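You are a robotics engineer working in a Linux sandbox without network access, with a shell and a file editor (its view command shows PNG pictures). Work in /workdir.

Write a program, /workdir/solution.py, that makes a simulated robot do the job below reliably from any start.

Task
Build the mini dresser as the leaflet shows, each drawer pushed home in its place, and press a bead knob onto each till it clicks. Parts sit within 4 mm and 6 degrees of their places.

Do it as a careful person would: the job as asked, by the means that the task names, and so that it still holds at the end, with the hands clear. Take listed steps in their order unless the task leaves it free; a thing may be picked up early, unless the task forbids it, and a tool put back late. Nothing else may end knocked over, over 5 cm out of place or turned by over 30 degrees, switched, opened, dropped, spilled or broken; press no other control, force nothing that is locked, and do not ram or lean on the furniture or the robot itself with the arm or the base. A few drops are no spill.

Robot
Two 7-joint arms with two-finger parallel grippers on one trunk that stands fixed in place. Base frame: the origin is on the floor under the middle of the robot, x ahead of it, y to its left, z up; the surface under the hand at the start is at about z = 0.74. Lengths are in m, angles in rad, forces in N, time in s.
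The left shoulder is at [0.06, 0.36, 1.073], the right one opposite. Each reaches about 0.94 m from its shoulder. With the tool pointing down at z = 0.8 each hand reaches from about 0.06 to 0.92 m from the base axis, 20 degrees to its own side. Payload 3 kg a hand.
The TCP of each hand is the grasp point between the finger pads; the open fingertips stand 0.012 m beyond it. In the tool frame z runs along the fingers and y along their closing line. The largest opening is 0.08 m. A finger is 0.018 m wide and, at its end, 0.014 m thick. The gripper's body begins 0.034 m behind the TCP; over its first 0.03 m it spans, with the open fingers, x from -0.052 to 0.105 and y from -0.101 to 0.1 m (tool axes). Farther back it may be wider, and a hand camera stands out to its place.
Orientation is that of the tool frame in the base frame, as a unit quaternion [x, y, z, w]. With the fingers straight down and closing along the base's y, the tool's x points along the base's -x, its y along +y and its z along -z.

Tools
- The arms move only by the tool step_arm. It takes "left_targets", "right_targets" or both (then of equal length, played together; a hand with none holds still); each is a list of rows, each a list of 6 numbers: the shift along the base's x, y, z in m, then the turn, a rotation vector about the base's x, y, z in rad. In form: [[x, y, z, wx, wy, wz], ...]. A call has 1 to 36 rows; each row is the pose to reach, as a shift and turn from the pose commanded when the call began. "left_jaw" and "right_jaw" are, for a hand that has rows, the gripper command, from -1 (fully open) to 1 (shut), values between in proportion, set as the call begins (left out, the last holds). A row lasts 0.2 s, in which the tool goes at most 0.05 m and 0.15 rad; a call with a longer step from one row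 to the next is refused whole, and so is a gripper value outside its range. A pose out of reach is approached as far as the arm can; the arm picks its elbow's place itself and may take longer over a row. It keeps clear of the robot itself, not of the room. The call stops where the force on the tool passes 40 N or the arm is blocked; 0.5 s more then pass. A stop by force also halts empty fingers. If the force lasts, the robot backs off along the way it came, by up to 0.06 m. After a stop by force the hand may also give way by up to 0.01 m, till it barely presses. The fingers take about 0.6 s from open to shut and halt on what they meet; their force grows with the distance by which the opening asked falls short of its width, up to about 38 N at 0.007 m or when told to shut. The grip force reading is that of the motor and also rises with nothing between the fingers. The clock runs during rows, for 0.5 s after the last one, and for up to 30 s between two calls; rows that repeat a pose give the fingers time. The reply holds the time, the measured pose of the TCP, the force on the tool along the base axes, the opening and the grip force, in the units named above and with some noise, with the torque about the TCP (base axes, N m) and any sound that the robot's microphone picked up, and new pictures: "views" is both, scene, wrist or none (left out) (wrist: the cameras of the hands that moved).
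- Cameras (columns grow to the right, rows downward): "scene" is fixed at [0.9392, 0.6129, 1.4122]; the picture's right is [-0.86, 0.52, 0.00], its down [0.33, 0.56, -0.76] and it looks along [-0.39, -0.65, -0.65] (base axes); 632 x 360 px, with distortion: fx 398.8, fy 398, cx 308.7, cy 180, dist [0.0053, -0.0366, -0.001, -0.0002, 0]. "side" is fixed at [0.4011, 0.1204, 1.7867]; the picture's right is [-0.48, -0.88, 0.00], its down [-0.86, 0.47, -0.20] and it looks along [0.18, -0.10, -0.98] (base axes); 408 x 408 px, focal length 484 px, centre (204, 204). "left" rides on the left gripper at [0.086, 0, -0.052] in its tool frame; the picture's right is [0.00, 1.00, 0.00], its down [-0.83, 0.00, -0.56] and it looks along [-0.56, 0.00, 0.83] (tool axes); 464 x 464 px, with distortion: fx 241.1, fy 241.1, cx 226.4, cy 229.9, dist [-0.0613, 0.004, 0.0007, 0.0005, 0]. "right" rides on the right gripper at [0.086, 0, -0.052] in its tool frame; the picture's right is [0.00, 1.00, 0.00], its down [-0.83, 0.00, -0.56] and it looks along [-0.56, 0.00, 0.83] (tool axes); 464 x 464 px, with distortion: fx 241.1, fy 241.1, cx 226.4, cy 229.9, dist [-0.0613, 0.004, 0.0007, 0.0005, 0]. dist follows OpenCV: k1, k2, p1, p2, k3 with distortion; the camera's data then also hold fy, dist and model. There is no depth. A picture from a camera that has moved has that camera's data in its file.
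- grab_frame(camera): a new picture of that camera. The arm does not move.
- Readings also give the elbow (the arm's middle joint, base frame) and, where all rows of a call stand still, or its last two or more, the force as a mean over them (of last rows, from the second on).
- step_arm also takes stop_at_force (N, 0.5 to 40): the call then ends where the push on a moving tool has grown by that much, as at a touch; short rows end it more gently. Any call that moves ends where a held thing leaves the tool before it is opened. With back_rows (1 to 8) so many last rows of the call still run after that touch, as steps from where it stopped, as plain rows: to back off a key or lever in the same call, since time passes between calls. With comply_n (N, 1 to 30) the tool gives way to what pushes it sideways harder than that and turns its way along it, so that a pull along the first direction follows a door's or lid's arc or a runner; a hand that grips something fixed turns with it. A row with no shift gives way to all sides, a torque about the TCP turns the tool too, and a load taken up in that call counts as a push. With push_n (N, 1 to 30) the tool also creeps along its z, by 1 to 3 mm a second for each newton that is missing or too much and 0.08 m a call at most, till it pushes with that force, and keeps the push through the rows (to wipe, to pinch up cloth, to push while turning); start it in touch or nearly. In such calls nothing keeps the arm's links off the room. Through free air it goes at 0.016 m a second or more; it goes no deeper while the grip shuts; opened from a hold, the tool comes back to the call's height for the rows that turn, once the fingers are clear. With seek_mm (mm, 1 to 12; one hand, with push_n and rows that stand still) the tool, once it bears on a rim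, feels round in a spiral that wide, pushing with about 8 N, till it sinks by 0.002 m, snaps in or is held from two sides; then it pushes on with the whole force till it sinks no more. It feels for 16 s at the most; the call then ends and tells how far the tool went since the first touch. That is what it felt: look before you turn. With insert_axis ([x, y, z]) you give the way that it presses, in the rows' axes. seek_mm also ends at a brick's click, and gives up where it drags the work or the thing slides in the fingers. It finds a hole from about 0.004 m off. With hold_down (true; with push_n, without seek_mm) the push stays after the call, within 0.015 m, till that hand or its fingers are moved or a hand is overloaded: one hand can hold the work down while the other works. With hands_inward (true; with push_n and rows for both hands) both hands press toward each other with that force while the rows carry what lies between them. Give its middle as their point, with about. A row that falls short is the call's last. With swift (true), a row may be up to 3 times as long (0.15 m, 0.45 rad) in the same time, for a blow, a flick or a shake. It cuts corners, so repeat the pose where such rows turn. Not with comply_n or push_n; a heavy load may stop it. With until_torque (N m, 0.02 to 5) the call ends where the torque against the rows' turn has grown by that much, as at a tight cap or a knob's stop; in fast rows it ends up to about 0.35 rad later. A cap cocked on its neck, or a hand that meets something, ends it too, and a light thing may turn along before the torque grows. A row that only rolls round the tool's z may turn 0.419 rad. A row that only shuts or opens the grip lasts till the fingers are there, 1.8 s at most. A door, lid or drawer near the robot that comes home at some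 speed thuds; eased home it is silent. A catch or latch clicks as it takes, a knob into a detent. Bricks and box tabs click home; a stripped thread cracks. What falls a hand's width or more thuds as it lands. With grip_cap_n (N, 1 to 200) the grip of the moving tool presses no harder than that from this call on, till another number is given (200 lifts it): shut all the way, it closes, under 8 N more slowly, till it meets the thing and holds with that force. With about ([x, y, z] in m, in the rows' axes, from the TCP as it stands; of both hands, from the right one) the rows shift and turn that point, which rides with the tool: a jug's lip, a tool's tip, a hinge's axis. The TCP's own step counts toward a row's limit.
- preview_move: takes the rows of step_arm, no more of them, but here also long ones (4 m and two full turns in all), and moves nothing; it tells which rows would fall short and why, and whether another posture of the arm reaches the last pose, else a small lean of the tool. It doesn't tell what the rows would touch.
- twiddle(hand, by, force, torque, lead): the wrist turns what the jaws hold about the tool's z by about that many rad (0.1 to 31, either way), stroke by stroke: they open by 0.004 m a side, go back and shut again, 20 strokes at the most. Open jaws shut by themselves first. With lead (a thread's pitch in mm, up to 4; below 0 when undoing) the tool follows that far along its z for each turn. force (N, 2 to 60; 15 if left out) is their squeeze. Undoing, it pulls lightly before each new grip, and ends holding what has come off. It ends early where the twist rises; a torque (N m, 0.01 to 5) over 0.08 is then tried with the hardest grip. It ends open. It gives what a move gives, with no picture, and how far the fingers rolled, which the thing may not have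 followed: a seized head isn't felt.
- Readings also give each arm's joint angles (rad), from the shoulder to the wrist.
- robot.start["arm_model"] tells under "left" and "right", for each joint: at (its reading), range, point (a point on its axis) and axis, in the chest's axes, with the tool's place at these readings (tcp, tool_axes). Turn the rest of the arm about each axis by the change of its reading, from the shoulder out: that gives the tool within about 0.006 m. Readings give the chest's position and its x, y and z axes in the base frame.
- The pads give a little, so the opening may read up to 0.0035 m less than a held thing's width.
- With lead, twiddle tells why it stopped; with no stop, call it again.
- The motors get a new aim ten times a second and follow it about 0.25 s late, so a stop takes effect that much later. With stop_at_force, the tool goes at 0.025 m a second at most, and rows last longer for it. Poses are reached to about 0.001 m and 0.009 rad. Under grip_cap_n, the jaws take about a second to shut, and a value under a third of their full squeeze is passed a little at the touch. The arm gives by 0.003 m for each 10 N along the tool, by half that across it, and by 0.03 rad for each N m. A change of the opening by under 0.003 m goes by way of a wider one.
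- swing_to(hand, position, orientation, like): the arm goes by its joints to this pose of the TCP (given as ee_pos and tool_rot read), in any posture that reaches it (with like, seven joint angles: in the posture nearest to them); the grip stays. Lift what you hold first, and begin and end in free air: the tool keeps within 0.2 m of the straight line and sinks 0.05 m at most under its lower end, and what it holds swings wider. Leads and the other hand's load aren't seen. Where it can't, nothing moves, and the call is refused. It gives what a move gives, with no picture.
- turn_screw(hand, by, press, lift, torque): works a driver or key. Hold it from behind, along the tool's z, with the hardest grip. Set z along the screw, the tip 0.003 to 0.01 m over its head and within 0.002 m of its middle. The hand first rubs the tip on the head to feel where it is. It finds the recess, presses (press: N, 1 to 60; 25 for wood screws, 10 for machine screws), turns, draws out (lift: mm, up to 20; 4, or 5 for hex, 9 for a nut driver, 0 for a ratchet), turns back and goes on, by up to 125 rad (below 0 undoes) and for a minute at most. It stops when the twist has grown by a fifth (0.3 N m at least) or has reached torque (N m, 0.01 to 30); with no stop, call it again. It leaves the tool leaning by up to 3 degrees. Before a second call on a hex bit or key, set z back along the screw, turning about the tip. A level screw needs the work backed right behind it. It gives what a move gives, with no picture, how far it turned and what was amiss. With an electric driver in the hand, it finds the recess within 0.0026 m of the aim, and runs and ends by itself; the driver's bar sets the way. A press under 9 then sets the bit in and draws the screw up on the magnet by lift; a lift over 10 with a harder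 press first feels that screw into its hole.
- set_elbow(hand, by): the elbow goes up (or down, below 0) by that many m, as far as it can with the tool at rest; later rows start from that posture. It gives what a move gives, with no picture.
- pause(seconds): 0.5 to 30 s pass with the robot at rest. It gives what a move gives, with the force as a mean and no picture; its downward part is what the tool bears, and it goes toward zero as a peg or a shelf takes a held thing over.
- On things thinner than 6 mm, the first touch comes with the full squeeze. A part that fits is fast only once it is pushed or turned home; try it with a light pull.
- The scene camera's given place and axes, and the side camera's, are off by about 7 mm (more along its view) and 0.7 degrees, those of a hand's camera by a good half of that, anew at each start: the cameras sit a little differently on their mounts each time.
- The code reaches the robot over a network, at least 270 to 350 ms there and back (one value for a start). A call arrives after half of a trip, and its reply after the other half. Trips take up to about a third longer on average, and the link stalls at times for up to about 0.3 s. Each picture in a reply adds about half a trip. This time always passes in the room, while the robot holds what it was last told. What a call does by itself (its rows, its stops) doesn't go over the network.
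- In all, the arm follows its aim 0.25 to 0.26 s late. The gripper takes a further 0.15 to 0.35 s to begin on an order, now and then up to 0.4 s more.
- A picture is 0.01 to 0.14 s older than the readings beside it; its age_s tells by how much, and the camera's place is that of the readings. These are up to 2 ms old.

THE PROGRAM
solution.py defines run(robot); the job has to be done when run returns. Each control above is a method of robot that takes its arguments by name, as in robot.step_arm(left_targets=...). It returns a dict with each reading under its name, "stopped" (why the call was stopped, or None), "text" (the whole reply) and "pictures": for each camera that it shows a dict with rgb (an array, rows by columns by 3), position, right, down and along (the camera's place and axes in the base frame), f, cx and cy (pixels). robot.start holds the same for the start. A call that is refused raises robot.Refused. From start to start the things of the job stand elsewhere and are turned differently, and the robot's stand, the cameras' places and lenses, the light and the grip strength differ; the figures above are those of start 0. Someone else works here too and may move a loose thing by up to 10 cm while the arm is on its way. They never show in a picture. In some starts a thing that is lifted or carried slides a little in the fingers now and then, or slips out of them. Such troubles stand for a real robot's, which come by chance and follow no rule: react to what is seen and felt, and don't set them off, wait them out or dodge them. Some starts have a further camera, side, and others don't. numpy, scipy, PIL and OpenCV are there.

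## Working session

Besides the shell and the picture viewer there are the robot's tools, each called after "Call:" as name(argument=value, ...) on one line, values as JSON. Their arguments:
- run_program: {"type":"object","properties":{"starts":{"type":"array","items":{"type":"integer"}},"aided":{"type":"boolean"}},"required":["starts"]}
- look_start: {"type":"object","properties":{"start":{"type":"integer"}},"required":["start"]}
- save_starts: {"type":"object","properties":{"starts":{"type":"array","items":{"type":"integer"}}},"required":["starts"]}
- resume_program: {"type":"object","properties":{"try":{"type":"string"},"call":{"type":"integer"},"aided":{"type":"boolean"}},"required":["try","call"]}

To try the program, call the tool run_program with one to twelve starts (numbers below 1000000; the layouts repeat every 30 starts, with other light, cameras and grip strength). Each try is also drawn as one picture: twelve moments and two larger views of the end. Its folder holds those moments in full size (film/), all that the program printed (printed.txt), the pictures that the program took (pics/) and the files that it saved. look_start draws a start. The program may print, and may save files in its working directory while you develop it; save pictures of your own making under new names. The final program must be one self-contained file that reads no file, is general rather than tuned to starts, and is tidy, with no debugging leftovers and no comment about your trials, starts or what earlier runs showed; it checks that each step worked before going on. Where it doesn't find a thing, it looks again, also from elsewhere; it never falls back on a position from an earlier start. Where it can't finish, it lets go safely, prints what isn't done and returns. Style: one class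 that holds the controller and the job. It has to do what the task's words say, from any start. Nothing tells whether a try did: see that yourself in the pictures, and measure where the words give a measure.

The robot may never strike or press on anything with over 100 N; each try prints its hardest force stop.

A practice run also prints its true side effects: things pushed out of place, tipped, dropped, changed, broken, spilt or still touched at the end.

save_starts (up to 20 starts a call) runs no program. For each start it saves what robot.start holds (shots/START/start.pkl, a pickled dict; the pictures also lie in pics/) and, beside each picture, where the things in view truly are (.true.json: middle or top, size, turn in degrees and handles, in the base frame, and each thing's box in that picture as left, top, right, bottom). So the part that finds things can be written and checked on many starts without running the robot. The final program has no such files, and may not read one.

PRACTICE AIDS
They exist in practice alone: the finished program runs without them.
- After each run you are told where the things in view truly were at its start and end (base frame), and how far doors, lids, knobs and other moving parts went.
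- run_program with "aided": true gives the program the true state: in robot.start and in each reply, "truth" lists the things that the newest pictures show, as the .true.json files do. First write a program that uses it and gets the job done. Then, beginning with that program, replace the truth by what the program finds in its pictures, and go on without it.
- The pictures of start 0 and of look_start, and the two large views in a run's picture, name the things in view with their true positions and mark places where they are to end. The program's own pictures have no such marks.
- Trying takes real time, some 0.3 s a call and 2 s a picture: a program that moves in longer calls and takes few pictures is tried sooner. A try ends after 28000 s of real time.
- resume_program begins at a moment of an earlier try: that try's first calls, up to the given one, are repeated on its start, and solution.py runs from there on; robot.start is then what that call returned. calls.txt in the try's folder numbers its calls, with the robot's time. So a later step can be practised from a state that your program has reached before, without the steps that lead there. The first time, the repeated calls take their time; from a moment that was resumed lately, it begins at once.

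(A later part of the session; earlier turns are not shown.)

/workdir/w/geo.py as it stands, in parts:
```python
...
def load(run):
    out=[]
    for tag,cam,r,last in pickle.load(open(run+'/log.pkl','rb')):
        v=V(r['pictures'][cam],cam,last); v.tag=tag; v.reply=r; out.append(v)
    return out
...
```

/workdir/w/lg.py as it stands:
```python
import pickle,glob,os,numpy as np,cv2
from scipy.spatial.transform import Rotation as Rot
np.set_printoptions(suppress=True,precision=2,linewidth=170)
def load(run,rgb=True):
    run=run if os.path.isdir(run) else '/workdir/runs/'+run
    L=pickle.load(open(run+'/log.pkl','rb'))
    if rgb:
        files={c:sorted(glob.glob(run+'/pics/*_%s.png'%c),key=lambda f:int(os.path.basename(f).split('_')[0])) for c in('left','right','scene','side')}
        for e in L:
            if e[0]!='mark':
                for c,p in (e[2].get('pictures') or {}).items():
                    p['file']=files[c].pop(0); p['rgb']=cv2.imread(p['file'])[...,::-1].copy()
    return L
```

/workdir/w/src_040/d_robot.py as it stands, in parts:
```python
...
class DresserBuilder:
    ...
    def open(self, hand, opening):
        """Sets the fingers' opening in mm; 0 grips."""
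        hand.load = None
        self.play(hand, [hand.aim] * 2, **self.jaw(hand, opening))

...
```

Call:
run_program(starts=[258,259,260,261,262,263,264,265,266,267,268,269])

```text
start 258: the program ran to its end; ended at 1271 s after 761 calls; force stops 0; side effects: none; picture: runs/040_start258/film.png
truly, at the start (base frame, m): side panel middle [0.66, 0.282, 0.805], turned 0.0 degrees; middle panel middle [0.66, 0.235, 0.805], turned 0.0 degrees; side panel middle [0.66, 0.188, 0.805], turned -180.0 degrees; wide panel middle [0.57, 0.235, 0.805], turned -90.0 degrees; card shelf middle [0.65, 0.38, 0.759], turned -90.0 degrees; card shelf middle [0.525, 0.38, 0.759], turned -90.0 degrees; dresser top middle [0.472, 0.235, 0.761], turned -90.0 degrees; card drawer middle [0.518, -0.2, 0.769], turned -90.0 degrees; card drawer middle [0.643, -0.11, 0.769], turned -90.0 degrees; card drawer middle [0.518, -0.11, 0.769], turned -90.0 degrees; card drawer middle [0.643, -0.2, 0.769], turned -90.0 degrees; bead knob middle [0.661, -0.29, 0.756], turned -90.0 degrees; bead knob middle [0.601, -0.29, 0.756], turned -90.0 degrees; bead knob middle [0.541, -0.29, 0.756], turned -90.0 degrees; bead knob middle [0.481, -0.29, 0.756], turned -90.0 degrees; mini dresser board middle [0.565, 0.045, 0.75], turned -90.0 degrees
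truly, at the end (base frame, m): side panel middle [0.631, 0.103, 0.809], turned 0.0 degrees; middle panel middle [0.631, 0.045, 0.809], turned 0.0 degrees; side panel middle [0.631, -0.012, 0.809], turned -180.0 degrees; wide panel middle [0.678, 0.045, 0.809], turned -90.0 degrees; card shelf middle [0.633, 0.076, 0.812], turned -90.0 degrees; card shelf middle [0.633, 0.015, 0.812], turned -90.0 degrees; dresser top middle [0.636, 0.045, 0.872], turned -90.0 degrees; card drawer middle [0.629, 0.075, 0.787], turned -90.0 degrees; card drawer middle [0.629, 0.015, 0.787], turned -90.0 degrees; card drawer middle [0.63, 0.075, 0.836], turned -90.0 degrees; card drawer middle [0.63, 0.015, 0.836], turned -90.0 degrees; bead knob middle [0.583, 0.015, 0.836], turned -90.0 degrees; bead knob middle [0.582, 0.015, 0.787], turned -90.0 degrees; bead knob middle [0.583, 0.075, 0.836], turned -90.0 degrees; bead knob middle [0.582, 0.075, 0.787], turned -90.0 degrees; mini dresser board middle [0.565, 0.045, 0.75], turned -90.0 degrees
pink drawer: the pink drawer does not stay in one place
pink drawer: the pink drawer does not stay in one place
pink drawer: the pink drawer does not stay in one place
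pink drawer: the pink drawer does not stay in one place
pink drawer: the pink drawer does not stay in one place
pink drawer: the pink drawer does not stay in one place
pink drawer: the pink drawer does not stay in one place
The dresser is built.

start 259: the program ran to its end; ended at 1102 s after 648 calls; force stops 0; side effects: none; picture: runs/040_start259/film.png
truly, at the start (base frame, m): side panel middle [0.56, 0.282, 0.805], turned 0.0 degrees; middle panel middle [0.56, 0.235, 0.805], turned 0.0 degrees; side panel middle [0.56, 0.188, 0.805], turned -180.0 degrees; wide panel middle [0.47, 0.235, 0.805], turned -90.0 degrees; card shelf middle [0.55, 0.38, 0.759], turned -90.0 degrees; card shelf middle [0.425, 0.38, 0.759], turned -90.0 degrees; dresser top middle [0.372, 0.235, 0.761], turned -90.0 degrees; card drawer middle [0.418, -0.2, 0.769], turned -90.0 degrees; card drawer middle [0.543, -0.11, 0.769], turned -90.0 degrees; card drawer middle [0.418, -0.11, 0.769], turned -90.0 degrees; card drawer middle [0.543, -0.2, 0.769], turned -90.0 degrees; bead knob middle [0.562, -0.29, 0.756], turned -90.0 degrees; bead knob middle [0.502, -0.29, 0.756], turned -90.0 degrees; bead knob middle [0.442, -0.29, 0.756], turned -90.0 degrees; bead knob middle [0.382, -0.29, 0.756], turned -90.0 degrees; mini dresser leaflet middle [0.751, 0.033, 0.873], turned -91.0 degrees
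truly, at the end (base frame, m): side panel middle [0.531, 0.103, 0.809], turned 0.0 degrees; middle panel middle [0.531, 0.046, 0.809], turned 0.0 degrees; side panel middle [0.531, -0.012, 0.809], turned 180.0 degrees; wide panel middle [0.578, 0.046, 0.809], turned -90.0 degrees; card shelf middle [0.533, 0.076, 0.812], turned -90.0 degrees; card shelf middle [0.534, 0.016, 0.812], turned 90.0 degrees; dresser top middle [0.537, 0.046, 0.872], turned -90.0 degrees; card drawer middle [0.529, 0.075, 0.787], turned -90.0 degrees; card drawer middle [0.529, 0.015, 0.787], turned -90.0 degrees; card drawer middle [0.53, 0.076, 0.836], turned -90.0 degrees; card drawer middle [0.531, 0.015, 0.836], turned -90.0 degrees; bead knob middle [0.484, 0.015, 0.836], turned -90.0 degrees; bead knob middle [0.484, 0.076, 0.836], turned -90.0 degrees; bead knob middle [0.482, 0.015, 0.787], turned -90.0 degrees; bead knob middle [0.482, 0.075, 0.787], turned -90.0 degrees; mini dresser board middle [0.465, 0.045, 0.75], turned -90.0 degrees
The dresser is built.

start 260: the program ran to its end; ended at 1083 s after 652 calls; force stops 0; side effects: none; picture: runs/040_start260/film.png
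truly, at the start (base frame, m): side panel middle [0.66, 0.332, 0.805], turned 0.0 degrees; middle panel middle [0.66, 0.285, 0.805], turned 0.0 degrees; side panel middle [0.66, 0.238, 0.805], turned -180.0 degrees; wide panel middle [0.57, 0.285, 0.805], turned -90.0 degrees; card shelf middle [0.65, 0.43, 0.759], turned -90.0 degrees; card shelf middle [0.525, 0.43, 0.759], turned -90.0 degrees; dresser top middle [0.459, 0.254, 0.761], turned -146.0 degrees; card drawer middle [0.518, -0.15, 0.769], turned -90.0 degrees; card drawer middle [0.643, -0.06, 0.769], turned -90.0 degrees; card drawer middle [0.518, -0.06, 0.769], turned -90.0 degrees; card drawer middle [0.643, -0.15, 0.769], turned -90.0 degrees; bead knob middle [0.662, -0.24, 0.756], turned -90.0 degrees; bead knob middle [0.602, -0.24, 0.756], turned -90.0 degrees; bead knob middle [0.542, -0.24, 0.756], turned -90.0 degrees; bead knob middle [0.482, -0.24, 0.756], turned -90.0 degrees; grooved plinth middle [0.635, 0.095, 0.757], turned -90.0 degrees
truly, at the end (base frame, m): side panel middle [0.631, 0.153, 0.809], turned 0.0 degrees; middle panel middle [0.631, 0.095, 0.809], turned 0.0 degrees; side panel middle [0.631, 0.038, 0.809], turned 180.0 degrees; wide panel middle [0.678, 0.095, 0.809], turned -90.0 degrees; card shelf middle [0.633, 0.126, 0.812], turned -90.0 degrees; card shelf middle [0.634, 0.066, 0.812], turned -90.0 degrees; dresser top middle [0.637, 0.096, 0.872], turned -90.0 degrees; card drawer middle [0.629, 0.125, 0.787], turned -90.0 degrees; card drawer middle [0.63, 0.065, 0.787], turned -90.0 degrees; card drawer middle [0.63, 0.125, 0.836], turned -90.0 degrees; card drawer middle [0.63, 0.065, 0.836], turned -90.0 degrees; bead knob middle [0.583, 0.066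, 0.836], turned -90.0 degrees; bead knob middle [0.583, 0.125, 0.836], turned -90.0 degrees; bead knob middle [0.583, 0.065, 0.787], turned -90.0 degrees; bead knob middle [0.583, 0.125, 0.787], turned -90.0 degrees; mini dresser board middle [0.565, 0.095, 0.75], turned -90.0 degrees
The dresser is built.

start 261: the program ran to its end; ended at 1164 s after 738 calls; force stops 0; side effects: none; picture: runs/040_start261/film.png
truly, at the start (base frame, m): side panel middle [0.76, 0.182, 0.805], turned 0.0 degrees; middle panel middle [0.76, 0.135, 0.805], turned 0.0 degrees; side panel middle [0.76, 0.088, 0.805], turned -180.0 degrees; wide panel middle [0.67, 0.135, 0.805], turned -90.0 degrees; card shelf middle [0.75, 0.28, 0.759], turned -90.0 degrees; card shelf middle [0.625, 0.28, 0.759], turned -90.0 degrees; dresser top middle [0.551, 0.151, 0.761], turned -103.0 degrees; card drawer middle [0.618, -0.3, 0.769], turned -90.0 degrees; card drawer middle [0.743, -0.21, 0.769], turned -90.0 degrees; card drawer middle [0.618, -0.21, 0.769], turned -90.0 degrees; card drawer middle [0.743, -0.3, 0.769], turned -90.0 degrees; bead knob middle [0.762, -0.39, 0.756], turned -90.0 degrees; bead knob middle [0.702, -0.39, 0.756], turned -90.0 degrees; bead knob middle [0.642, -0.39, 0.756], turned -90.0 degrees; bead knob middle [0.582, -0.39, 0.756], turned -90.0 degrees; mini dresser board middle [0.665, -0.055, 0.75], turned -90.0 degrees
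truly, at the end (base frame, m): side panel middle [0.731, 0.002, 0.809], turned 0.0 degrees; middle panel middle [0.731, -0.056, 0.809], turned 0.0 degrees; side panel middle [0.731, -0.113, 0.809], turned -180.0 degrees; wide panel middle [0.778, -0.055, 0.809], turned -90.0 degrees; card shelf middle [0.733, -0.025, 0.813], turned -91.0 degrees; card shelf middle [0.734, -0.086, 0.812], turned -91.0 degrees; dresser top middle [0.737, -0.056, 0.872], turned -90.0 degrees; card drawer middle [0.729, -0.025, 0.787], turned -90.0 degrees; card drawer middle [0.729, -0.085, 0.787], turned -89.0 degrees; card drawer middle [0.73, -0.025, 0.836], turned -90.0 degrees; card drawer middle [0.73, -0.086, 0.836], turned -90.0 degrees; bead knob middle [0.683, -0.086, 0.836], turned -90.0 degrees; bead knob middle [0.683, -0.025, 0.836], turned -90.0 degrees; bead knob middle [0.682, -0.086, 0.787], turned -89.0 degrees; bead knob middle [0.683, -0.024, 0.787], turned -90.0 degrees; mini dresser board middle [0.665, -0.055, 0.75], turned -90.0 degrees
The dresser is built.

start 262: the program ran to its end; ended at 1061 s after 661 calls; force stops 0; side effects: none; picture: runs/040_start262/film.png
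truly, at the start (base frame, m): side panel middle [0.56, 0.282, 0.805], turned 0.0 degrees; middle panel middle [0.56, 0.235, 0.805], turned 0.0 degrees; side panel middle [0.56, 0.188, 0.805], turned -180.0 degrees; wide panel middle [0.47, 0.235, 0.805], turned -90.0 degrees; card shelf middle [0.55, 0.38, 0.759], turned -90.0 degrees; card shelf middle [0.425, 0.38, 0.759], turned -90.0 degrees; dresser top middle [0.411, 0.016, 0.761], turned -94.0 degrees; card drawer middle [0.418, -0.2, 0.769], turned -90.0 degrees; card drawer middle [0.543, -0.11, 0.769], turned -90.0 degrees; card drawer middle [0.418, -0.11, 0.769], turned -90.0 degrees; card drawer middle [0.543, -0.2, 0.769], turned -90.0 degrees; bead knob middle [0.561, -0.29, 0.756], turned -90.0 degrees; bead knob middle [0.501, -0.29, 0.756], turned -90.0 degrees; bead knob middle [0.441, -0.29, 0.756], turned -90.0 degrees; bead knob middle [0.381, -0.29, 0.756], turned -90.0 degrees; grooved plinth middle [0.535, 0.045, 0.757], turned -90.0 degrees
truly, at the end (base frame, m): side panel middle [0.531, 0.104, 0.809], turned 0.0 degrees; middle panel middle [0.531, 0.046, 0.809], turned 0.0 degrees; side panel middle [0.531, -0.013, 0.809], turned -180.0 degrees; wide panel middle [0.578, 0.045, 0.809], turned -90.0 degrees; card shelf middle [0.533, 0.076, 0.812], turned -89.0 degrees; card shelf middle [0.533, 0.015, 0.813], turned 90.0 degrees; dresser top middle [0.537, 0.046, 0.872], turned -90.0 degrees; card drawer middle [0.529, 0.076, 0.787], turned -90.0 degrees; card drawer middle [0.529, 0.015, 0.787], turned -90.0 degrees; card drawer middle [0.53, 0.077, 0.836], turned -90.0 degrees; card drawer middle [0.53, 0.016, 0.836], turned -90.0 degrees; bead knob middle [0.483, 0.077,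 0.836], turned -90.0 degrees; bead knob middle [0.482, 0.076, 0.787], turned -90.0 degrees; bead knob middle [0.482, 0.015, 0.787], turned -90.0 degrees; bead knob middle [0.484, 0.016, 0.836], turned -90.0 degrees; grooved plinth middle [0.536, 0.045, 0.757], turned -90.0 degrees
The dresser is built.

start 263: the program ran to its end; ended at 1053 s after 656 calls; force stops 0; side effects: none; picture: runs/040_start263/film.png
truly, at the start (base frame, m): side panel middle [0.71, 0.282, 0.805], turned 0.0 degrees; middle panel middle [0.71, 0.235, 0.805], turned 0.0 degrees; side panel middle [0.71, 0.188, 0.805], turned -180.0 degrees; wide panel middle [0.62, 0.235, 0.805], turned -90.0 degrees; card shelf middle [0.7, 0.38, 0.759], turned -90.0 degrees; card shelf middle [0.575, 0.38, 0.759], turned -90.0 degrees; dresser top middle [0.492, 0.251, 0.761], turned -80.0 degrees; card drawer middle [0.568, -0.2, 0.769], turned -90.0 degrees; card drawer middle [0.693, -0.11, 0.769], turned -90.0 degrees; card drawer middle [0.568, -0.11, 0.769], turned -90.0 degrees; card drawer middle [0.693, -0.2, 0.769], turned -90.0 degrees; bead knob middle [0.712, -0.29, 0.756], turned -90.0 degrees; bead knob middle [0.652, -0.29, 0.756], turned -90.0 degrees; bead knob middle [0.592, -0.29, 0.756], turned -90.0 degrees; bead knob middle [0.532, -0.29, 0.756], turned -90.0 degrees; mini dresser board middle [0.615, 0.045, 0.75], turned -90.0 degrees
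truly, at the end (base frame, m): side panel middle [0.681, 0.103, 0.809], turned 0.0 degrees; middle panel middle [0.681, 0.044, 0.809], turned 0.0 degrees; side panel middle [0.681, -0.013, 0.809], turned 180.0 degrees; wide panel middle [0.728, 0.045, 0.809], turned -90.0 degrees; card shelf middle [0.683, 0.075, 0.812], turned -89.0 degrees; card shelf middle [0.683, 0.014, 0.812], turned 90.0 degrees; dresser top middle [0.687, 0.044, 0.872], turned -90.0 degrees; card drawer middle [0.679, 0.075, 0.787], turned -90.0 degrees; card drawer middle [0.679, 0.014, 0.787], turned -90.0 degrees; card drawer middle [0.68, 0.074, 0.836], turned -90.0 degrees; card drawer middle [0.68, 0.015, 0.836], turned -90.0 degrees; bead knob middle [0.633, 0.015, 0.836], turned -90.0 degrees; bead knob middle [0.632, 0.014, 0.787], turned -90.0 degrees; bead knob middle [0.632, 0.074, 0.787], turned -90.0 degrees; bead knob middle [0.633, 0.074, 0.836], turned -90.0 degrees; mini dresser board middle [0.615, 0.045, 0.75], turned -90.0 degrees
The dresser is built.

start 264: the program ran to its end; ended at 1096 s after 684 calls; force stops 0; side effects: none; picture: runs/040_start264/film.png
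truly, at the start (base frame, m): side panel middle [0.76, 0.282, 0.805], turned 0.0 degrees; middle panel middle [0.76, 0.235, 0.805], turned 0.0 degrees; side panel middle [0.76, 0.188, 0.805], turned -180.0 degrees; wide panel middle [0.67, 0.235, 0.805], turned -90.0 degrees; card shelf middle [0.75, 0.38, 0.759], turned -90.0 degrees; card shelf middle [0.625, 0.38, 0.759], turned -90.0 degrees; dresser top middle [0.572, 0.235, 0.761], turned -90.0 degrees; card drawer middle [0.618, -0.2, 0.769], turned -90.0 degrees; card drawer middle [0.743, -0.11, 0.769], turned -90.0 degrees; card drawer middle [0.618, -0.11, 0.769], turned -90.0 degrees; card drawer middle [0.743, -0.2, 0.769], turned -90.0 degrees; bead knob middle [0.762, -0.29, 0.756], turned -90.0 degrees; bead knob middle [0.702, -0.29, 0.756], turned -90.0 degrees; bead knob middle [0.642, -0.29, 0.756], turned -90.0 degrees; bead knob middle [0.582, -0.29, 0.756], turned -90.0 degrees; grooved plinth middle [0.735, 0.045, 0.757], turned -90.0 degrees
truly, at the end (base frame, m): side panel middle [0.731, 0.103, 0.809], turned 0.0 degrees; middle panel middle [0.731, 0.046, 0.809], turned 0.0 degrees; side panel middle [0.731, -0.012, 0.809], turned -180.0 degrees; wide panel middle [0.778, 0.046, 0.809], turned -90.0 degrees; card shelf middle [0.733, 0.076, 0.812], turned -90.0 degrees; card shelf middle [0.733, 0.015, 0.812], turned -90.0 degrees; dresser top middle [0.737, 0.046, 0.872], turned -90.0 degrees; card drawer middle [0.729, 0.076, 0.787], turned -90.0 degrees; card drawer middle [0.729, 0.015, 0.787], turned -90.0 degrees; card drawer middle [0.73, 0.076, 0.836], turned -90.0 degrees; card drawer middle [0.73, 0.017, 0.836], turned -90.0 degrees; bead knob middle [0.683, 0.016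, 0.836], turned -90.0 degrees; bead knob middle [0.682, 0.015, 0.787], turned -90.0 degrees; bead knob middle [0.683, 0.076, 0.836], turned -90.0 degrees; bead knob middle [0.682, 0.076, 0.787], turned -90.0 degrees; mini dresser board middle [0.665, 0.045, 0.75], turned -90.0 degrees
The dresser is built.

start 265: the program ran to its end; ended at 1142 s after 673 calls; force stops 0; side effects: none; picture: runs/040_start265/film.png
truly, at the start (base frame, m): side panel middle [0.56, 0.332, 0.805], turned 0.0 degrees; middle panel middle [0.56, 0.285, 0.805], turned 0.0 degrees; side panel middle [0.56, 0.238, 0.805], turned -180.0 degrees; wide panel middle [0.47, 0.285, 0.805], turned -90.0 degrees; card shelf middle [0.55, 0.43, 0.759], turned -90.0 degrees; card shelf middle [0.425, 0.43, 0.759], turned -90.0 degrees; dresser top middle [0.352, 0.226, 0.761], turned -170.0 degrees; card drawer middle [0.418, -0.15, 0.769], turned -90.0 degrees; card drawer middle [0.543, -0.06, 0.769], turned -90.0 degrees; card drawer middle [0.418, -0.06, 0.769], turned -90.0 degrees; card drawer middle [0.543, -0.15, 0.769], turned -90.0 degrees; bead knob middle [0.562, -0.24, 0.756], turned -90.0 degrees; bead knob middle [0.502, -0.24, 0.756], turned -90.0 degrees; bead knob middle [0.442, -0.24, 0.756], turned -90.0 degrees; bead knob middle [0.382, -0.24, 0.756], turned -90.0 degrees; mini dresser leaflet middle [0.762, 0.092, 0.873], turned -91.0 degrees
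truly, at the end (base frame, m): side panel middle [0.531, 0.153, 0.809], turned 0.0 degrees; middle panel middle [0.531, 0.096, 0.809], turned 0.0 degrees; side panel middle [0.531, 0.037, 0.809], turned -180.0 degrees; wide panel middle [0.578, 0.095, 0.809], turned -90.0 degrees; card shelf middle [0.533, 0.126, 0.812], turned -90.0 degrees; card shelf middle [0.534, 0.066, 0.813], turned 90.0 degrees; dresser top middle [0.537, 0.096, 0.872], turned -90.0 degrees; card drawer middle [0.529, 0.126, 0.787], turned -90.0 degrees; card drawer middle [0.529, 0.064, 0.787], turned -90.0 degrees; card drawer middle [0.53, 0.127, 0.836], turned -90.0 degrees; card drawer middle [0.531, 0.067, 0.836], turned -90.0 degrees; bead knob middle [0.484, 0.066, 0.836], turned -90.0 degrees; bead knob middle [0.482, 0.064, 0.787], turned -90.0 degrees; bead knob middle [0.483, 0.126, 0.836], turned -90.0 degrees; bead knob middle [0.482, 0.126, 0.787], turned -90.0 degrees; mini dresser board middle [0.465, 0.095, 0.75], turned -90.0 degrees
left shelf: the left shelf slipped out of the fingers
The dresser is built.

start 266: the program ran to its end; ended at 1119 s after 667 calls; force stops 0; side effects: none; picture: runs/040_start266/film.png
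truly, at the start (base frame, m): side panel middle [0.61, 0.182, 0.805], turned 0.0 degrees; middle panel middle [0.61, 0.135, 0.805], turned 0.0 degrees; side panel middle [0.61, 0.088, 0.805], turned -180.0 degrees; wide panel middle [0.52, 0.135, 0.805], turned -90.0 degrees; card shelf middle [0.6, 0.28, 0.759], turned -90.0 degrees; card shelf middle [0.475, 0.28, 0.759], turned -90.0 degrees; dresser top middle [0.413, 0.069, 0.761], turned 12.0 degrees; card drawer middle [0.468, -0.3, 0.769], turned -90.0 degrees; card drawer middle [0.593, -0.21, 0.769], turned -90.0 degrees; card drawer middle [0.468, -0.21, 0.769], turned -90.0 degrees; card drawer middle [0.593, -0.3, 0.769], turned -90.0 degrees; bead knob middle [0.611, -0.39, 0.756], turned -90.0 degrees; bead knob middle [0.551, -0.39, 0.756], turned -90.0 degrees; bead knob middle [0.491, -0.39, 0.756], turned -90.0 degrees; bead knob middle [0.431, -0.39, 0.756], turned -90.0 degrees; mini dresser leaflet middle [0.815, -0.023, 0.873], turned -86.0 degrees
truly, at the end (base frame, m): side panel middle [0.581, 0.003, 0.809], turned 0.0 degrees; middle panel middle [0.581, -0.055, 0.809], turned 0.0 degrees; side panel middle [0.581, -0.114, 0.809], turned -180.0 degrees; wide panel middle [0.628, -0.056, 0.809], turned -90.0 degrees; card shelf middle [0.583, -0.025, 0.812], turned -90.0 degrees; card shelf middle [0.584, -0.086, 0.812], turned 90.0 degrees; dresser top middle [0.587, -0.055, 0.872], turned -90.0 degrees; card drawer middle [0.579, -0.025, 0.787], turned -90.0 degrees; card drawer middle [0.579, -0.086, 0.787], turned -90.0 degrees; card drawer middle [0.58, -0.025, 0.836], turned -90.0 degrees; card drawer middle [0.581, -0.085, 0.836], turned -90.0 degrees; bead knob middle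 [0.534, -0.085, 0.836], turned -90.0 degrees; bead knob middle [0.532, -0.087, 0.787], turned -90.0 degrees; bead knob middle [0.533, -0.025, 0.836], turned -90.0 degrees; bead knob middle [0.532, -0.025, 0.787], turned -90.0 degrees; mini dresser board middle [0.515, -0.055, 0.75], turned -90.0 degrees
The dresser is built.

start 267: the program ran to its end; ended at 1031 s after 637 calls; force stops 0; side effects: none; picture: runs/040_start267/film.png
truly, at the start (base frame, m): side panel middle [0.76, 0.282, 0.805], turned 0.0 degrees; middle panel middle [0.76, 0.235, 0.805], turned 0.0 degrees; side panel middle [0.76, 0.188, 0.805], turned -180.0 degrees; wide panel middle [0.67, 0.235, 0.805], turned -90.0 degrees; card shelf middle [0.75, 0.38, 0.759], turned -90.0 degrees; card shelf middle [0.625, 0.38, 0.759], turned -90.0 degrees; dresser top middle [0.539, 0.142, 0.761], turned -98.0 degrees; card drawer middle [0.618, -0.2, 0.769], turned -90.0 degrees; card drawer middle [0.743, -0.11, 0.769], turned -90.0 degrees; card drawer middle [0.618, -0.11, 0.769], turned -90.0 degrees; card drawer middle [0.743, -0.2, 0.769], turned -90.0 degrees; bead knob middle [0.762, -0.29, 0.756], turned -90.0 degrees; bead knob middle [0.702, -0.29, 0.756], turned -90.0 degrees; bead knob middle [0.642, -0.29, 0.756], turned -90.0 degrees; bead knob middle [0.582, -0.29, 0.756], turned -90.0 degrees
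truly, at the end (base frame, m): side panel middle [0.731, 0.103, 0.809], turned 0.0 degrees; middle panel middle [0.731, 0.045, 0.809], turned 0.0 degrees; side panel middle [0.731, -0.013, 0.809], turned -180.0 degrees; wide panel middle [0.778, 0.045, 0.809], turned -90.0 degrees; card shelf middle [0.733, 0.076, 0.812], turned -90.0 degrees; card shelf middle [0.734, 0.015, 0.812], turned -90.0 degrees; dresser top middle [0.737, 0.045, 0.872], turned -90.0 degrees; card drawer middle [0.729, 0.076, 0.787], turned -90.0 degrees; card drawer middle [0.729, 0.015, 0.787], turned -90.0 degrees; card drawer middle [0.73, 0.075, 0.836], turned -90.0 degrees; card drawer middle [0.731, 0.016, 0.836], turned -90.0 degrees; bead knob middle [0.684, 0.015, 0.836], turned -90.0 degrees; bead knob middle [0.683, 0.075, 0.836], turned -90.0 degrees; bead knob middle [0.683, 0.015, 0.787], turned -90.0 degrees; bead knob middle [0.683, 0.076, 0.787], turned -90.0 degrees; mini dresser board middle [0.665, 0.045, 0.75], turned -90.0 degrees
The dresser is built.

start 268: the program ran to its end; ended at 202 s after 108 calls; force stops 0; side effects: none; picture: runs/040_start268/film.png
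truly, at the start (base frame, m): side panel middle [0.61, 0.282, 0.805], turned 0.0 degrees; middle panel middle [0.61, 0.235, 0.805], turned 0.0 degrees; side panel middle [0.61, 0.188, 0.805], turned -180.0 degrees; wide panel middle [0.52, 0.235, 0.805], turned -90.0 degrees; card shelf middle [0.6, 0.38, 0.759], turned -90.0 degrees; card shelf middle [0.475, 0.38, 0.759], turned -90.0 degrees; dresser top middle [0.434, 0.114, 0.761], turned -75.0 degrees; card drawer middle [0.468, -0.2, 0.769], turned -90.0 degrees; card drawer middle [0.593, -0.11, 0.769], turned -90.0 degrees; card drawer middle [0.468, -0.11, 0.769], turned -90.0 degrees; card drawer middle [0.593, -0.2, 0.769], turned -90.0 degrees; bead knob middle [0.612, -0.29, 0.756], turned -90.0 degrees; bead knob middle [0.552, -0.29, 0.756], turned -90.0 degrees; bead knob middle [0.492, -0.29, 0.756], turned -90.0 degrees; bead knob middle [0.432, -0.29, 0.756], turned -90.0 degrees; grooved plinth middle [0.585, 0.045, 0.757], turned -90.0 degrees
truly, at the end (base frame, m): side panel middle [0.61, 0.286, 0.805], turned 0.0 degrees; middle panel middle [0.6, 0.265, 0.812], turned 0.0 degrees; side panel middle [0.581, -0.013, 0.809], turned -180.0 degrees; wide panel middle [0.627, 0.046, 0.809], turned -90.0 degrees; card shelf middle [0.6, 0.38, 0.759], turned -90.0 degrees; card shelf middle [0.475, 0.38, 0.759], turned -90.0 degrees; dresser top middle [0.434, 0.114, 0.761], turned -75.0 degrees; card drawer middle [0.468, -0.2, 0.769], turned -90.0 degrees; card drawer middle [0.593, -0.11, 0.769], turned -90.0 degrees; card drawer middle [0.468, -0.11, 0.769], turned -90.0 degrees; card drawer middle [0.593, -0.2, 0.769], turned -90.0 degrees; bead knob middle [0.612, -0.29, 0.756],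 turned -90.0 degrees; bead knob middle [0.552, -0.29, 0.756], turned -90.0 degrees; bead knob middle [0.492, -0.29, 0.756], turned -90.0 degrees; bead knob middle [0.432, -0.29, 0.756], turned -90.0 degrees; mini dresser board middle [0.515, 0.045, 0.75], turned -90.0 degrees
middle panel: the middle panel is not seen in the fingers
middle panel: the middle panel is not seen in the fingers
middle panel: the middle panel is not seen in the fingers
middle panel: the middle panel is not seen in the fingers
middle panel: the middle panel is not seen in the fingers
middle panel: the middle panel is not seen in the fingers
middle panel: the middle panel is not seen in the fingers
Not done: middle panel, left panel, right shelf, left shelf, top, pink drawer, teal drawer, orange drawer, blue drawer, pink knob, teal knob, orange knob, blue knob

start 269: the program ran to its end; ended at 1186 s after 709 calls; force stops 0; side effects: none; picture: runs/040_start269/film.png
truly, at the start (base frame, m): side panel middle [0.56, 0.332, 0.805], turned 0.0 degrees; middle panel middle [0.56, 0.285, 0.805], turned 0.0 degrees; side panel middle [0.56, 0.238, 0.805], turned -180.0 degrees; wide panel middle [0.47, 0.285, 0.805], turned -90.0 degrees; card shelf middle [0.55, 0.43, 0.759], turned -90.0 degrees; card shelf middle [0.425, 0.43, 0.759], turned -90.0 degrees; dresser top middle [0.349, 0.202, 0.761], turned -109.0 degrees; card drawer middle [0.418, -0.15, 0.769], turned -90.0 degrees; card drawer middle [0.543, -0.06, 0.769], turned -90.0 degrees; card drawer middle [0.418, -0.06, 0.769], turned -90.0 degrees; card drawer middle [0.543, -0.15, 0.769], turned -90.0 degrees; bead knob middle [0.562, -0.24, 0.756], turned -90.0 degrees; bead knob middle [0.502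, -0.24, 0.756], turned -90.0 degrees; bead knob middle [0.442, -0.24, 0.756], turned -90.0 degrees; bead knob middle [0.382, -0.24, 0.756], turned -90.0 degrees; grooved plinth middle [0.535, 0.095, 0.757], turned -90.0 degrees
truly, at the end (base frame, m): side panel middle [0.531, 0.153, 0.809], turned 0.0 degrees; middle panel middle [0.531, 0.096, 0.809], turned 0.0 degrees; side panel middle [0.531, 0.038, 0.809], turned -180.0 degrees; wide panel middle [0.578, 0.096, 0.809], turned -90.0 degrees; card shelf middle [0.533, 0.126, 0.812], turned -90.0 degrees; card shelf middle [0.533, 0.066, 0.812], turned 90.0 degrees; dresser top middle [0.536, 0.096, 0.872], turned -90.0 degrees; card drawer middle [0.529, 0.126, 0.787], turned -90.0 degrees; card drawer middle [0.529, 0.066, 0.787], turned -90.0 degrees; card drawer middle [0.53, 0.126, 0.836], turned -90.0 degrees; card drawer middle [0.53, 0.066, 0.836], turned -90.0 degrees; bead knob middle [0.483, 0.126, 0.836], turned -90.0 degrees; bead knob middle [0.482, 0.066, 0.787], turned -90.0 degrees; bead knob middle [0.483, 0.066, 0.836], turned -90.0 degrees; bead knob middle [0.482, 0.126, 0.787], turned -90.0 degrees; grooved plinth middle [0.536, 0.096, 0.757], turned -90.0 degrees
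pink drawer: the pink drawer slipped out of the fingers
The dresser is built.
```

```bash
cd /workdir/runs/040_start268; ls . pics | tr '\n' ' '; echo; sed -n '68,112p' calls.txt | cut -c1-220
```

```text
.: calls.txt film film.png pics printed.txt solution.py  pics: 000_left.json 000_left.png 000_right.json 000_right.png 000_scene.json 000_scene.png 000_side.json 000_side.png 002_left.json 002_left.png 004_right.json 004_right.png 011_right.json 011_right.png 014_right.json 014_right.png 016_right.json 016_right.png 019_right.json 019_right.png 023_left.json 023_left.png 025_left.json 025_left.png 028_left.json 028_left.png 030_left.json 030_left.png 033_left.json 033_left.png 036_left.json 036_left.png 041_left.json 041_left.png 052_left.json 052_left.png 054_right.json 054_right.png 058_left.json 058_left.png 059_right.json 059_right.png 067_left.json 067_left.png 068_right.json 068_right.png 072_left.json 072_left.png 083_left.json 083_left.png 084_right.json 084_right.png 092_left.json 092_left.png 093_right.json 093_right.png 096_left.json 096_left.png 108_left.json 108_left.png 109_right.json 109_right.png 111_left.json 111_left.png 112_right.json 112_right.png 114_left.json 114_left.png 115_right.json 115_right.png 116_left.json 116_left.png 118_right.json 118_right.png 119_left.json 119_left.png 120_right.json 120_right.png 121_left.json 121_left.png 122_right.json 122_right.png 123_left.json 123_left.png 124_right.json 124_right.png 
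68 140.7 s step_arm
69 141.7 s step_arm
70 142.9 s step_arm
71 145.9 s step_arm
72 147.5 s step_arm
73 149.1 s step_arm
74 149.4 s grab_frame
75 149.9 s grab_frame
76 150.6 s preview_move
77 153.0 s step_arm
78 153.3 s grab_frame
79 153.8 s preview_move
80 155.1 s step_arm
81 157.9 s step_arm
82 159.5 s step_arm
83 160.6 s step_arm
84 162.2 s step_arm
85 163.8 s step_arm
86 173.1 s step_arm
87 173.4 s grab_frame
88 174.0 s grab_frame
89 176.7 s step_arm
90 176.9 s grab_frame
91 177.4 s grab_frame
92 180.2 s step_arm
93 180.6 s grab_frame
94 181.1 s grab_frame
95 182.5 s grab_frame
96 183.0 s grab_frame
97 184.4 s grab_frame
98 184.9 s grab_frame
99 186.3 s grab_frame
100 186.8 s grab_frame
101 188.2 s grab_frame
102 188.7 s grab_frame
103 192.9 s step_arm
104 195.2 s step_arm
105 196.8 s step_arm
106 198.4 s step_arm
107 200.1 s step_arm
108 201.7 s step_arm
```

View /workdir/runs/040_start268/film.png

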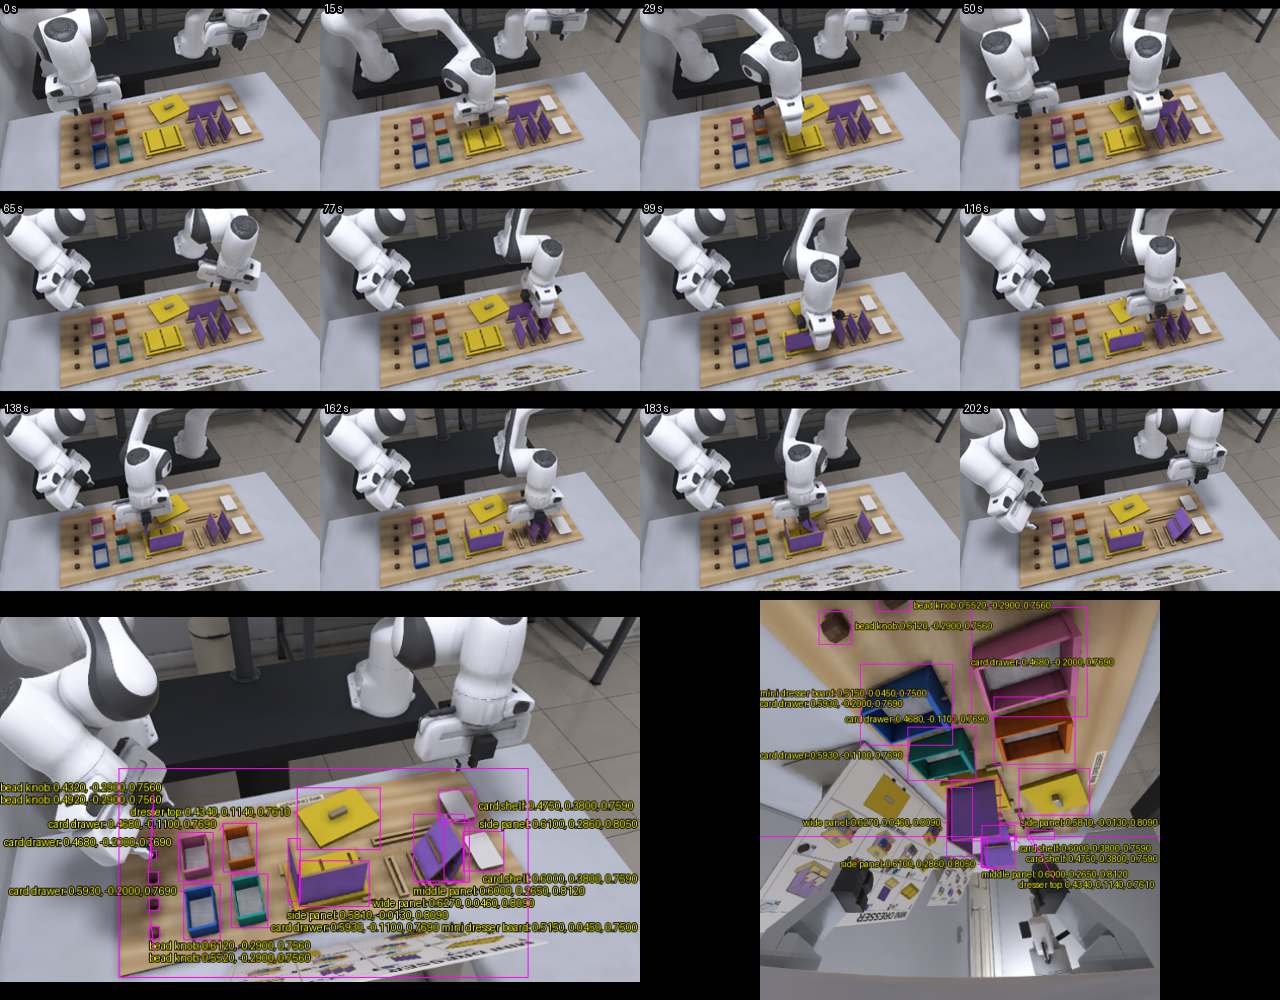

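```bash
cd /workdir/runs/040_start268/pics; python - <<'EOF'
import cv2,numpy as np,json
r=lambda n:cv2.imread(n+'.png')
top=np.hstack([r(n) for n in('083_left','108_left','111_left')])
bot=np.hstack([cv2.resize(r(n)[130:330,130:330],(464,464),interpolation=cv2.INTER_CUBIC) for n in('084_right','109_right','112_right')])
cv2.imwrite('/workdir/w/a.png',np.vstack([top,bot]))
for n in('083_left','096_left','108_left','111_left'): print(n,json.load(open(n+'.json'))['position'])
EOF
```

```text
083_left [0.4618, -0.0161, 0.9032]
096_left [0.5056, 0.2047, 0.9428]
108_left [0.4623, 0.0766, 0.903]
111_left [0.462, 0.0662, 0.9036]
```

View /workdir/w/a.png

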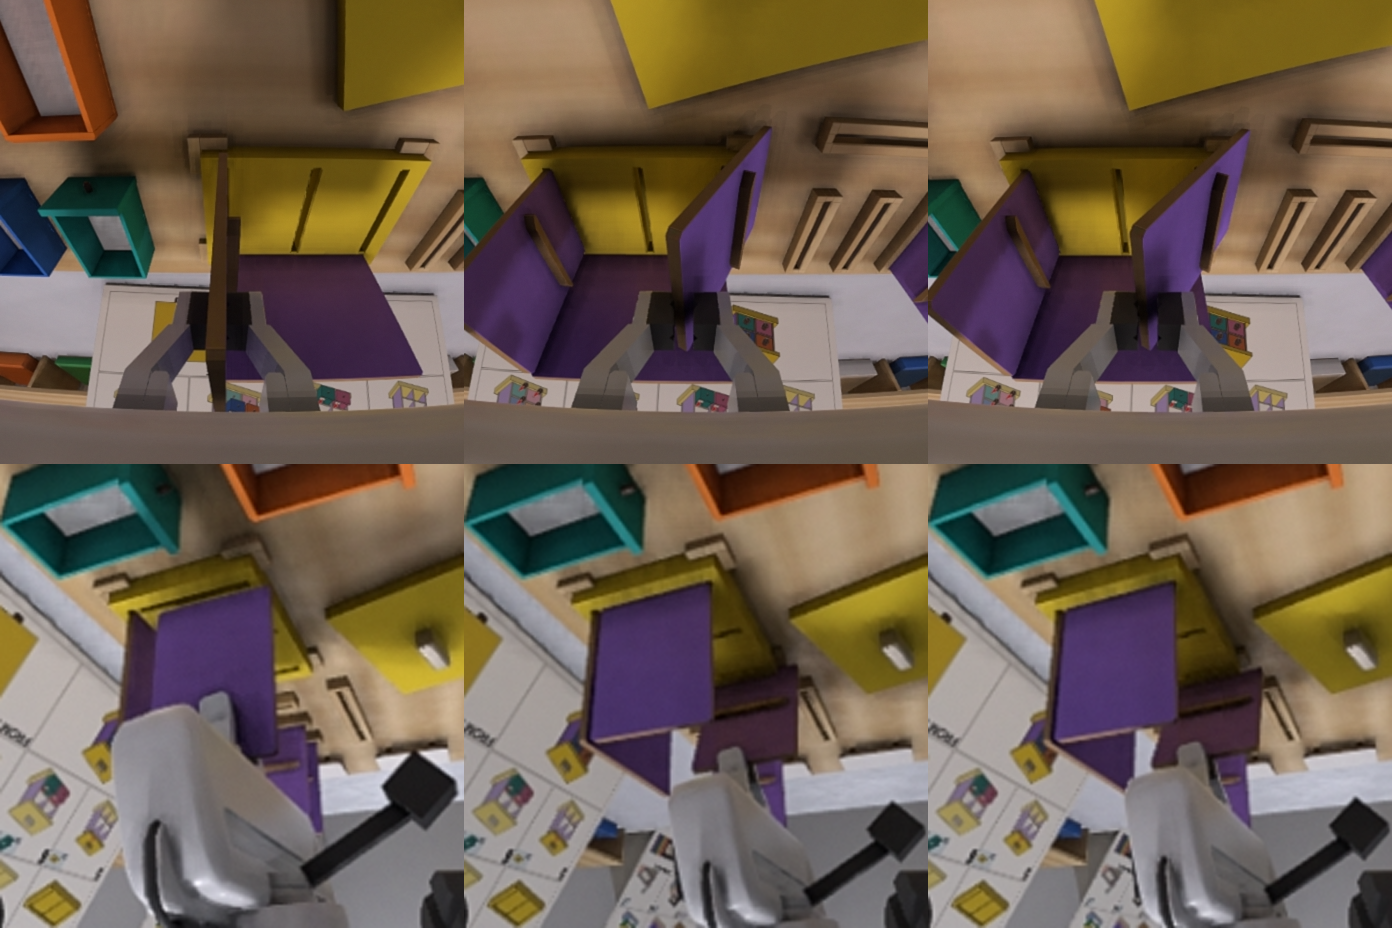

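```bash
cd /workdir/w; cat > t39.py <<'EOF'
import sys
from vt import *
np.set_printoptions(suppress=True,precision=2,linewidth=200)
F=[]
for r in sorted(sum([glob.glob('/workdir/runs/'+g) for g in sys.argv[1:]],[])):
    try: L=load(r,False)
    except Exception: continue
    step='';prev=None;pend=None
    for e in L:
        if e[0]=='mark':
            if e[2][0]=='step': step=e[2][1]
            if e[2][0]=='slid' and pend:
                if pend[0] or np.linalg.norm(e[2][2][:3])>5: print(*pend,'slid',e[2][2].round(0))
                else: F.append(np.r_[pend[4],pend[6],pend[8],pend[10]-pend[11]])
                pend=None
            continue
        R=e[2]
        if e[0]=='step_arm' and 'refused' not in R:
            if 'panel' in step and e[1].get('stop_at_force') in(2,3) and 'left_targets' in e[1]:
                pend=('changed by' in R['text'],r[-12:],step,'F',np.array(R['left_wrist_force']),'T',np.array(R['left_ft_torque']),'T0',np.array(prev['left_ft_torque']),'w',round(R['left_gripper_width']*1e3,1),round(prev['left_gripper_width']*1e3,1),'g',R['left_grasp_force'])
            prev=R
F=np.array(F); print(len(F),F.mean(0),F.std(0),abs(F).max(0),sep='\n')
EOF
python t39.py '020*' '027*' '034*' '038*' '039*' | cut -c1-190; cat faults.py | head -40
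```

```text
True 020_start214 middle panel F [ 0.  -0.4 -0.1] T [-0.05 -0.05 -0.01] T0 [ 0.01 -0.03 -0.02] w 4.2 4.3 g 39.5 slid [  4.   0. -18.  -0.   6.  -0.]
False 020_start214 middle panel F [0.3 0.4 0. ] T [0.   0.05 0.  ] T0 [0.04 0.02 0.04] w 4.2 4.2 g 38.8 slid [  3.   0. -17.  -0.   7.  -0.]
True 020_start217 right panel F [ 0.5  0.5 -0.7] T [0.07 0.08 0.04] T0 [ 0.01 -0.01 -0.02] w 4.7 4.7 g 27.7 slid [-1.  1. -8.  0.  1. -0.]
False 020_start217 right panel F [-0.1 -0.3  0. ] T [ 0.    0.02 -0.01] T0 [-0.02 -0.04  0.01] w 4.7 4.7 g 27.3 slid [-1.  0. -8. -0.  1.  0.]
True 020_start218 back panel F [0.3 0.1 0.1] T [ 0.05 -0.02 -0.02] T0 [ 0.04 -0.01  0.01] w 4.5 4.5 g 25.4 slid [  8.  -0. -12.   0. -10.   0.]
True 020_start218 back panel F [0.5 0.  0. ] T [-0.01 -0.02  0.02] T0 [0.   0.01 0.01] w 4.5 4.5 g 26.3 slid [ 10.  -0. -16.   0.  -8.   0.]
False 020_start218 back panel F [ 0.6 -1.1 -0.4] T [ 0.03  0.   -0.03] T0 [-0.01 -0.01  0.01] w 4.5 4.5 g 26.4 slid [  9.  -0. -16.   0.  -8.   0.]
True 027_start223 right panel F [-0.2 -1.   0.6] T [-0.05  0.07  0.03] T0 [-0.1   0.01  0.03] w 4.6 4.6 g 20.3 slid [  9.   0. -17.  -1. -10.  -0.]
False 027_start223 right panel F [-0.6 -0.4 -0.4] T [-0.01 -0.02 -0.02] T0 [ 0.01  0.   -0.02] w 4.6 4.6 g 20.6 slid [ 10.   0. -18.  -1. -12.  -0.]
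True 34_start1103 middle panel F [-0.2  1.3 -0.5] T [ 0.15 -0.03  0.01] T0 [-0.02 -0.02  0.07] w 4.8 4.8 g 21.7 slid [ -8.   1. -10.   0.   2.   0.]
False 34_start1103 middle panel F [-0.6  0.1 -0.6] T [-0.01  0.01 -0.02] T0 [-0.02  0.01 -0.01] w 4.8 4.8 g 21.1 slid [ -7.   0. -11.  -0.  -0.   0.]
True 038_start234 left panel F [0.4 1.1 0.2] T [ 0.12 -0.04  0.  ] T0 [-0.05  0.02  0.01] w 4.8 4.8 g 29.8 slid [ -0.   0. -14.   0.   5.  -0.]
False 038_start234 left panel F [-0.4 -0.5 -0.7] T [ 0.02 -0.01  0.03] T0 [0.01 0.01 0.01] w 4.8 4.8 g 29.8 slid [ -1.  -0. -14.   0.   5.   0.]
True 038_start235 left panel F [-0.7  1.   0.2] T [ 0.12  0.03 -0.01] T0 [-0.03 -0.01 -0.03] w 4.6 4.6 g 36.5 slid [  2.   0. -15.   0.   4.  -0.]
False 038_start235 left panel F [ 0.4 -0.7  0.6] T [-0.02  0.02  0.01] T0 [ 0.   -0.01 -0.02] w 4.6 4.6 g 36.0 slid [  2.  -0. -14.  -0.   4.   0.]
True 038_start238 left panel F [ 0.6 -0.2 -0.5] T [ 0.03 -0.03  0.01] T0 [ 0.02 -0.02 -0.01] w 3.9 4.4 g 44.2 slid [-16.   1. -21.   1.  -0.   0.]
False 038_start238 left panel F [ 0.1 -0.5 -0.6] T [ 0.   -0.03  0.01] T0 [ 0.   -0.02 -0.01] w 3.9 3.9 g 43.4 slid [-16.   1. -22.   0.  -0.   0.]
True 038_start241 left panel F [-0.3 -0.1  0. ] T [0.01 0.01 0.02] T0 [-0.04  0.01 -0.03] w 4.4 4.4 g 27.9 slid [ -1.   0. -13.   0.   2.  -0.]
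False 038_start241 left panel F [-0.6 -0.3 -0.6] T [ 0.    0.   -0.02] T0 [-0.01  0.05  0.03] w 4.4 4.4 g 28.1 slid [ -0.  -0. -14.  -0.  -0.   0.]
True 039_start247 middle panel F [-0.4  0.6  0.3] T [-0.01  0.02 -0.01] T0 [ 0.01 -0.01  0.02] w 4.4 5.2 g 30.5 slid [  3.  -0. -20.  -0.   1.   0.]
False 039_start247 middle panel F [ 0.5 -0.3  0.4] T [0.01 0.01 0.03] T0 [ 0.02 -0.01  0.01] w 4.3 4.2 g 30.8 slid [  3.  -0. -20.  -0.   1.   0.]
True 039_start254 right panel F [-0.5  0.3 -0.2] T [ 0.16 -0.03  0.02] T0 [-0.01  0.01  0.  ] w 4.7 4.7 g 24.3 slid [-4.  0. -6.  0.  8. -0.]
True 039_start254 right panel F [-0.3  0.4  0.4] T [0.08 0.02 0.01] T0 [0.01 0.01 0.01] w 4.7 4.7 g 23.5 slid [ -4.   0. -11.   0.   4.  -0.]
False 039_start254 right panel F [-0.3 -0.3 -0.7] T [-0.04  0.04  0.01] T0 [-0.02 -0.01  0.02] w 4.7 4.7 g 24.0 slid [ -4.   0. -12.  -0.   4.   0.]
213
[ 0.01 -0.01 -0.22  0.    0.   -0.    0.    0.   -0.   -0.  ]
[0.51 0.49 0.55 0.02 0.02 0.02 0.02 0.02 0.02 0.01]
[1.6  1.4  1.9  0.06 0.06 0.05 0.06 0.05 0.07 0.1 ]


# ---- development only: deliberate drops, to exercise the recoveries ----
_RATES = %s
_play = DresserBuilder.play
def _faulty(self, hand, path, **options):
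    if not hasattr(self, '_rng'):
        self._rng = np.random.default_rng(int(abs(self.robot.start['left_ee_pos'][0] * 1e4 + self.robot.start['right_ee_pos'][1] * 1e7))); self._drops = {}
    part = hand.load
    if part is not None and 'stop_at_force' not in options and not part.loose and len(path) >= 3 and apart(path[0], path[-1])[0] > 60 and self._drops.get((part.name, hand.name), 0) < _RATES.get('most', 1) and not getattr(self, '_calm', 0):
        rate = _RATES.get(part.name.split()[-1], 0)
        if self._rng.random() < rate:
            self._drops[part.name, hand.name] = self._drops.get((part.name, hand.name), 0) + 1
            k = int(self._rng.integers(1, len(path) - 1))
            if _play(self, hand, path[:k], **options): return True
            self.mark('inject', part.name, offset(self.plinth.pose, part.pose))
            hand.load = None
            _play(self, hand, path[k:k + 4], **self.jaw(hand, min(hand.opening + 6, 80)))
            _play(self, hand, [hand.aim] * 2, **self.jaw(hand, 0))
            hand.load = part
            return _play(self, hand, [hand.aim])
    return _play(self, hand, path, **options)
DresserBuilder.play = _faulty
_set_down = DresserBuilder.set_down
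def _calm_set_down(self, hand, *a):
    self._calm = hand is self.left
    try: _set_down(self, hand, *a)
    finally: self._calm = 0
DresserBuilder.set_down = _calm_set_down
ATTEMPTS = _RATES.get('attempts', ATTEMPTS)
if _RATES.get('drag'):
    _choose = DresserBuilder.choose_grip
    def _choose_or_drag(self, hand, part, grips):
        n = getattr(self, '_drops', {}).get((part.name, 'left'), 0)
        if part.paint == 'white' and n > getattr(part, '_dragged', 0):
            part._dragged = n
            return _choose(self, hand, part, lambda _: [])
        return _choose(self, hand, part, grips)
    DresserBuilder.choose_grip = _choose_or_drag
if _RATES.get('unwind'):
```

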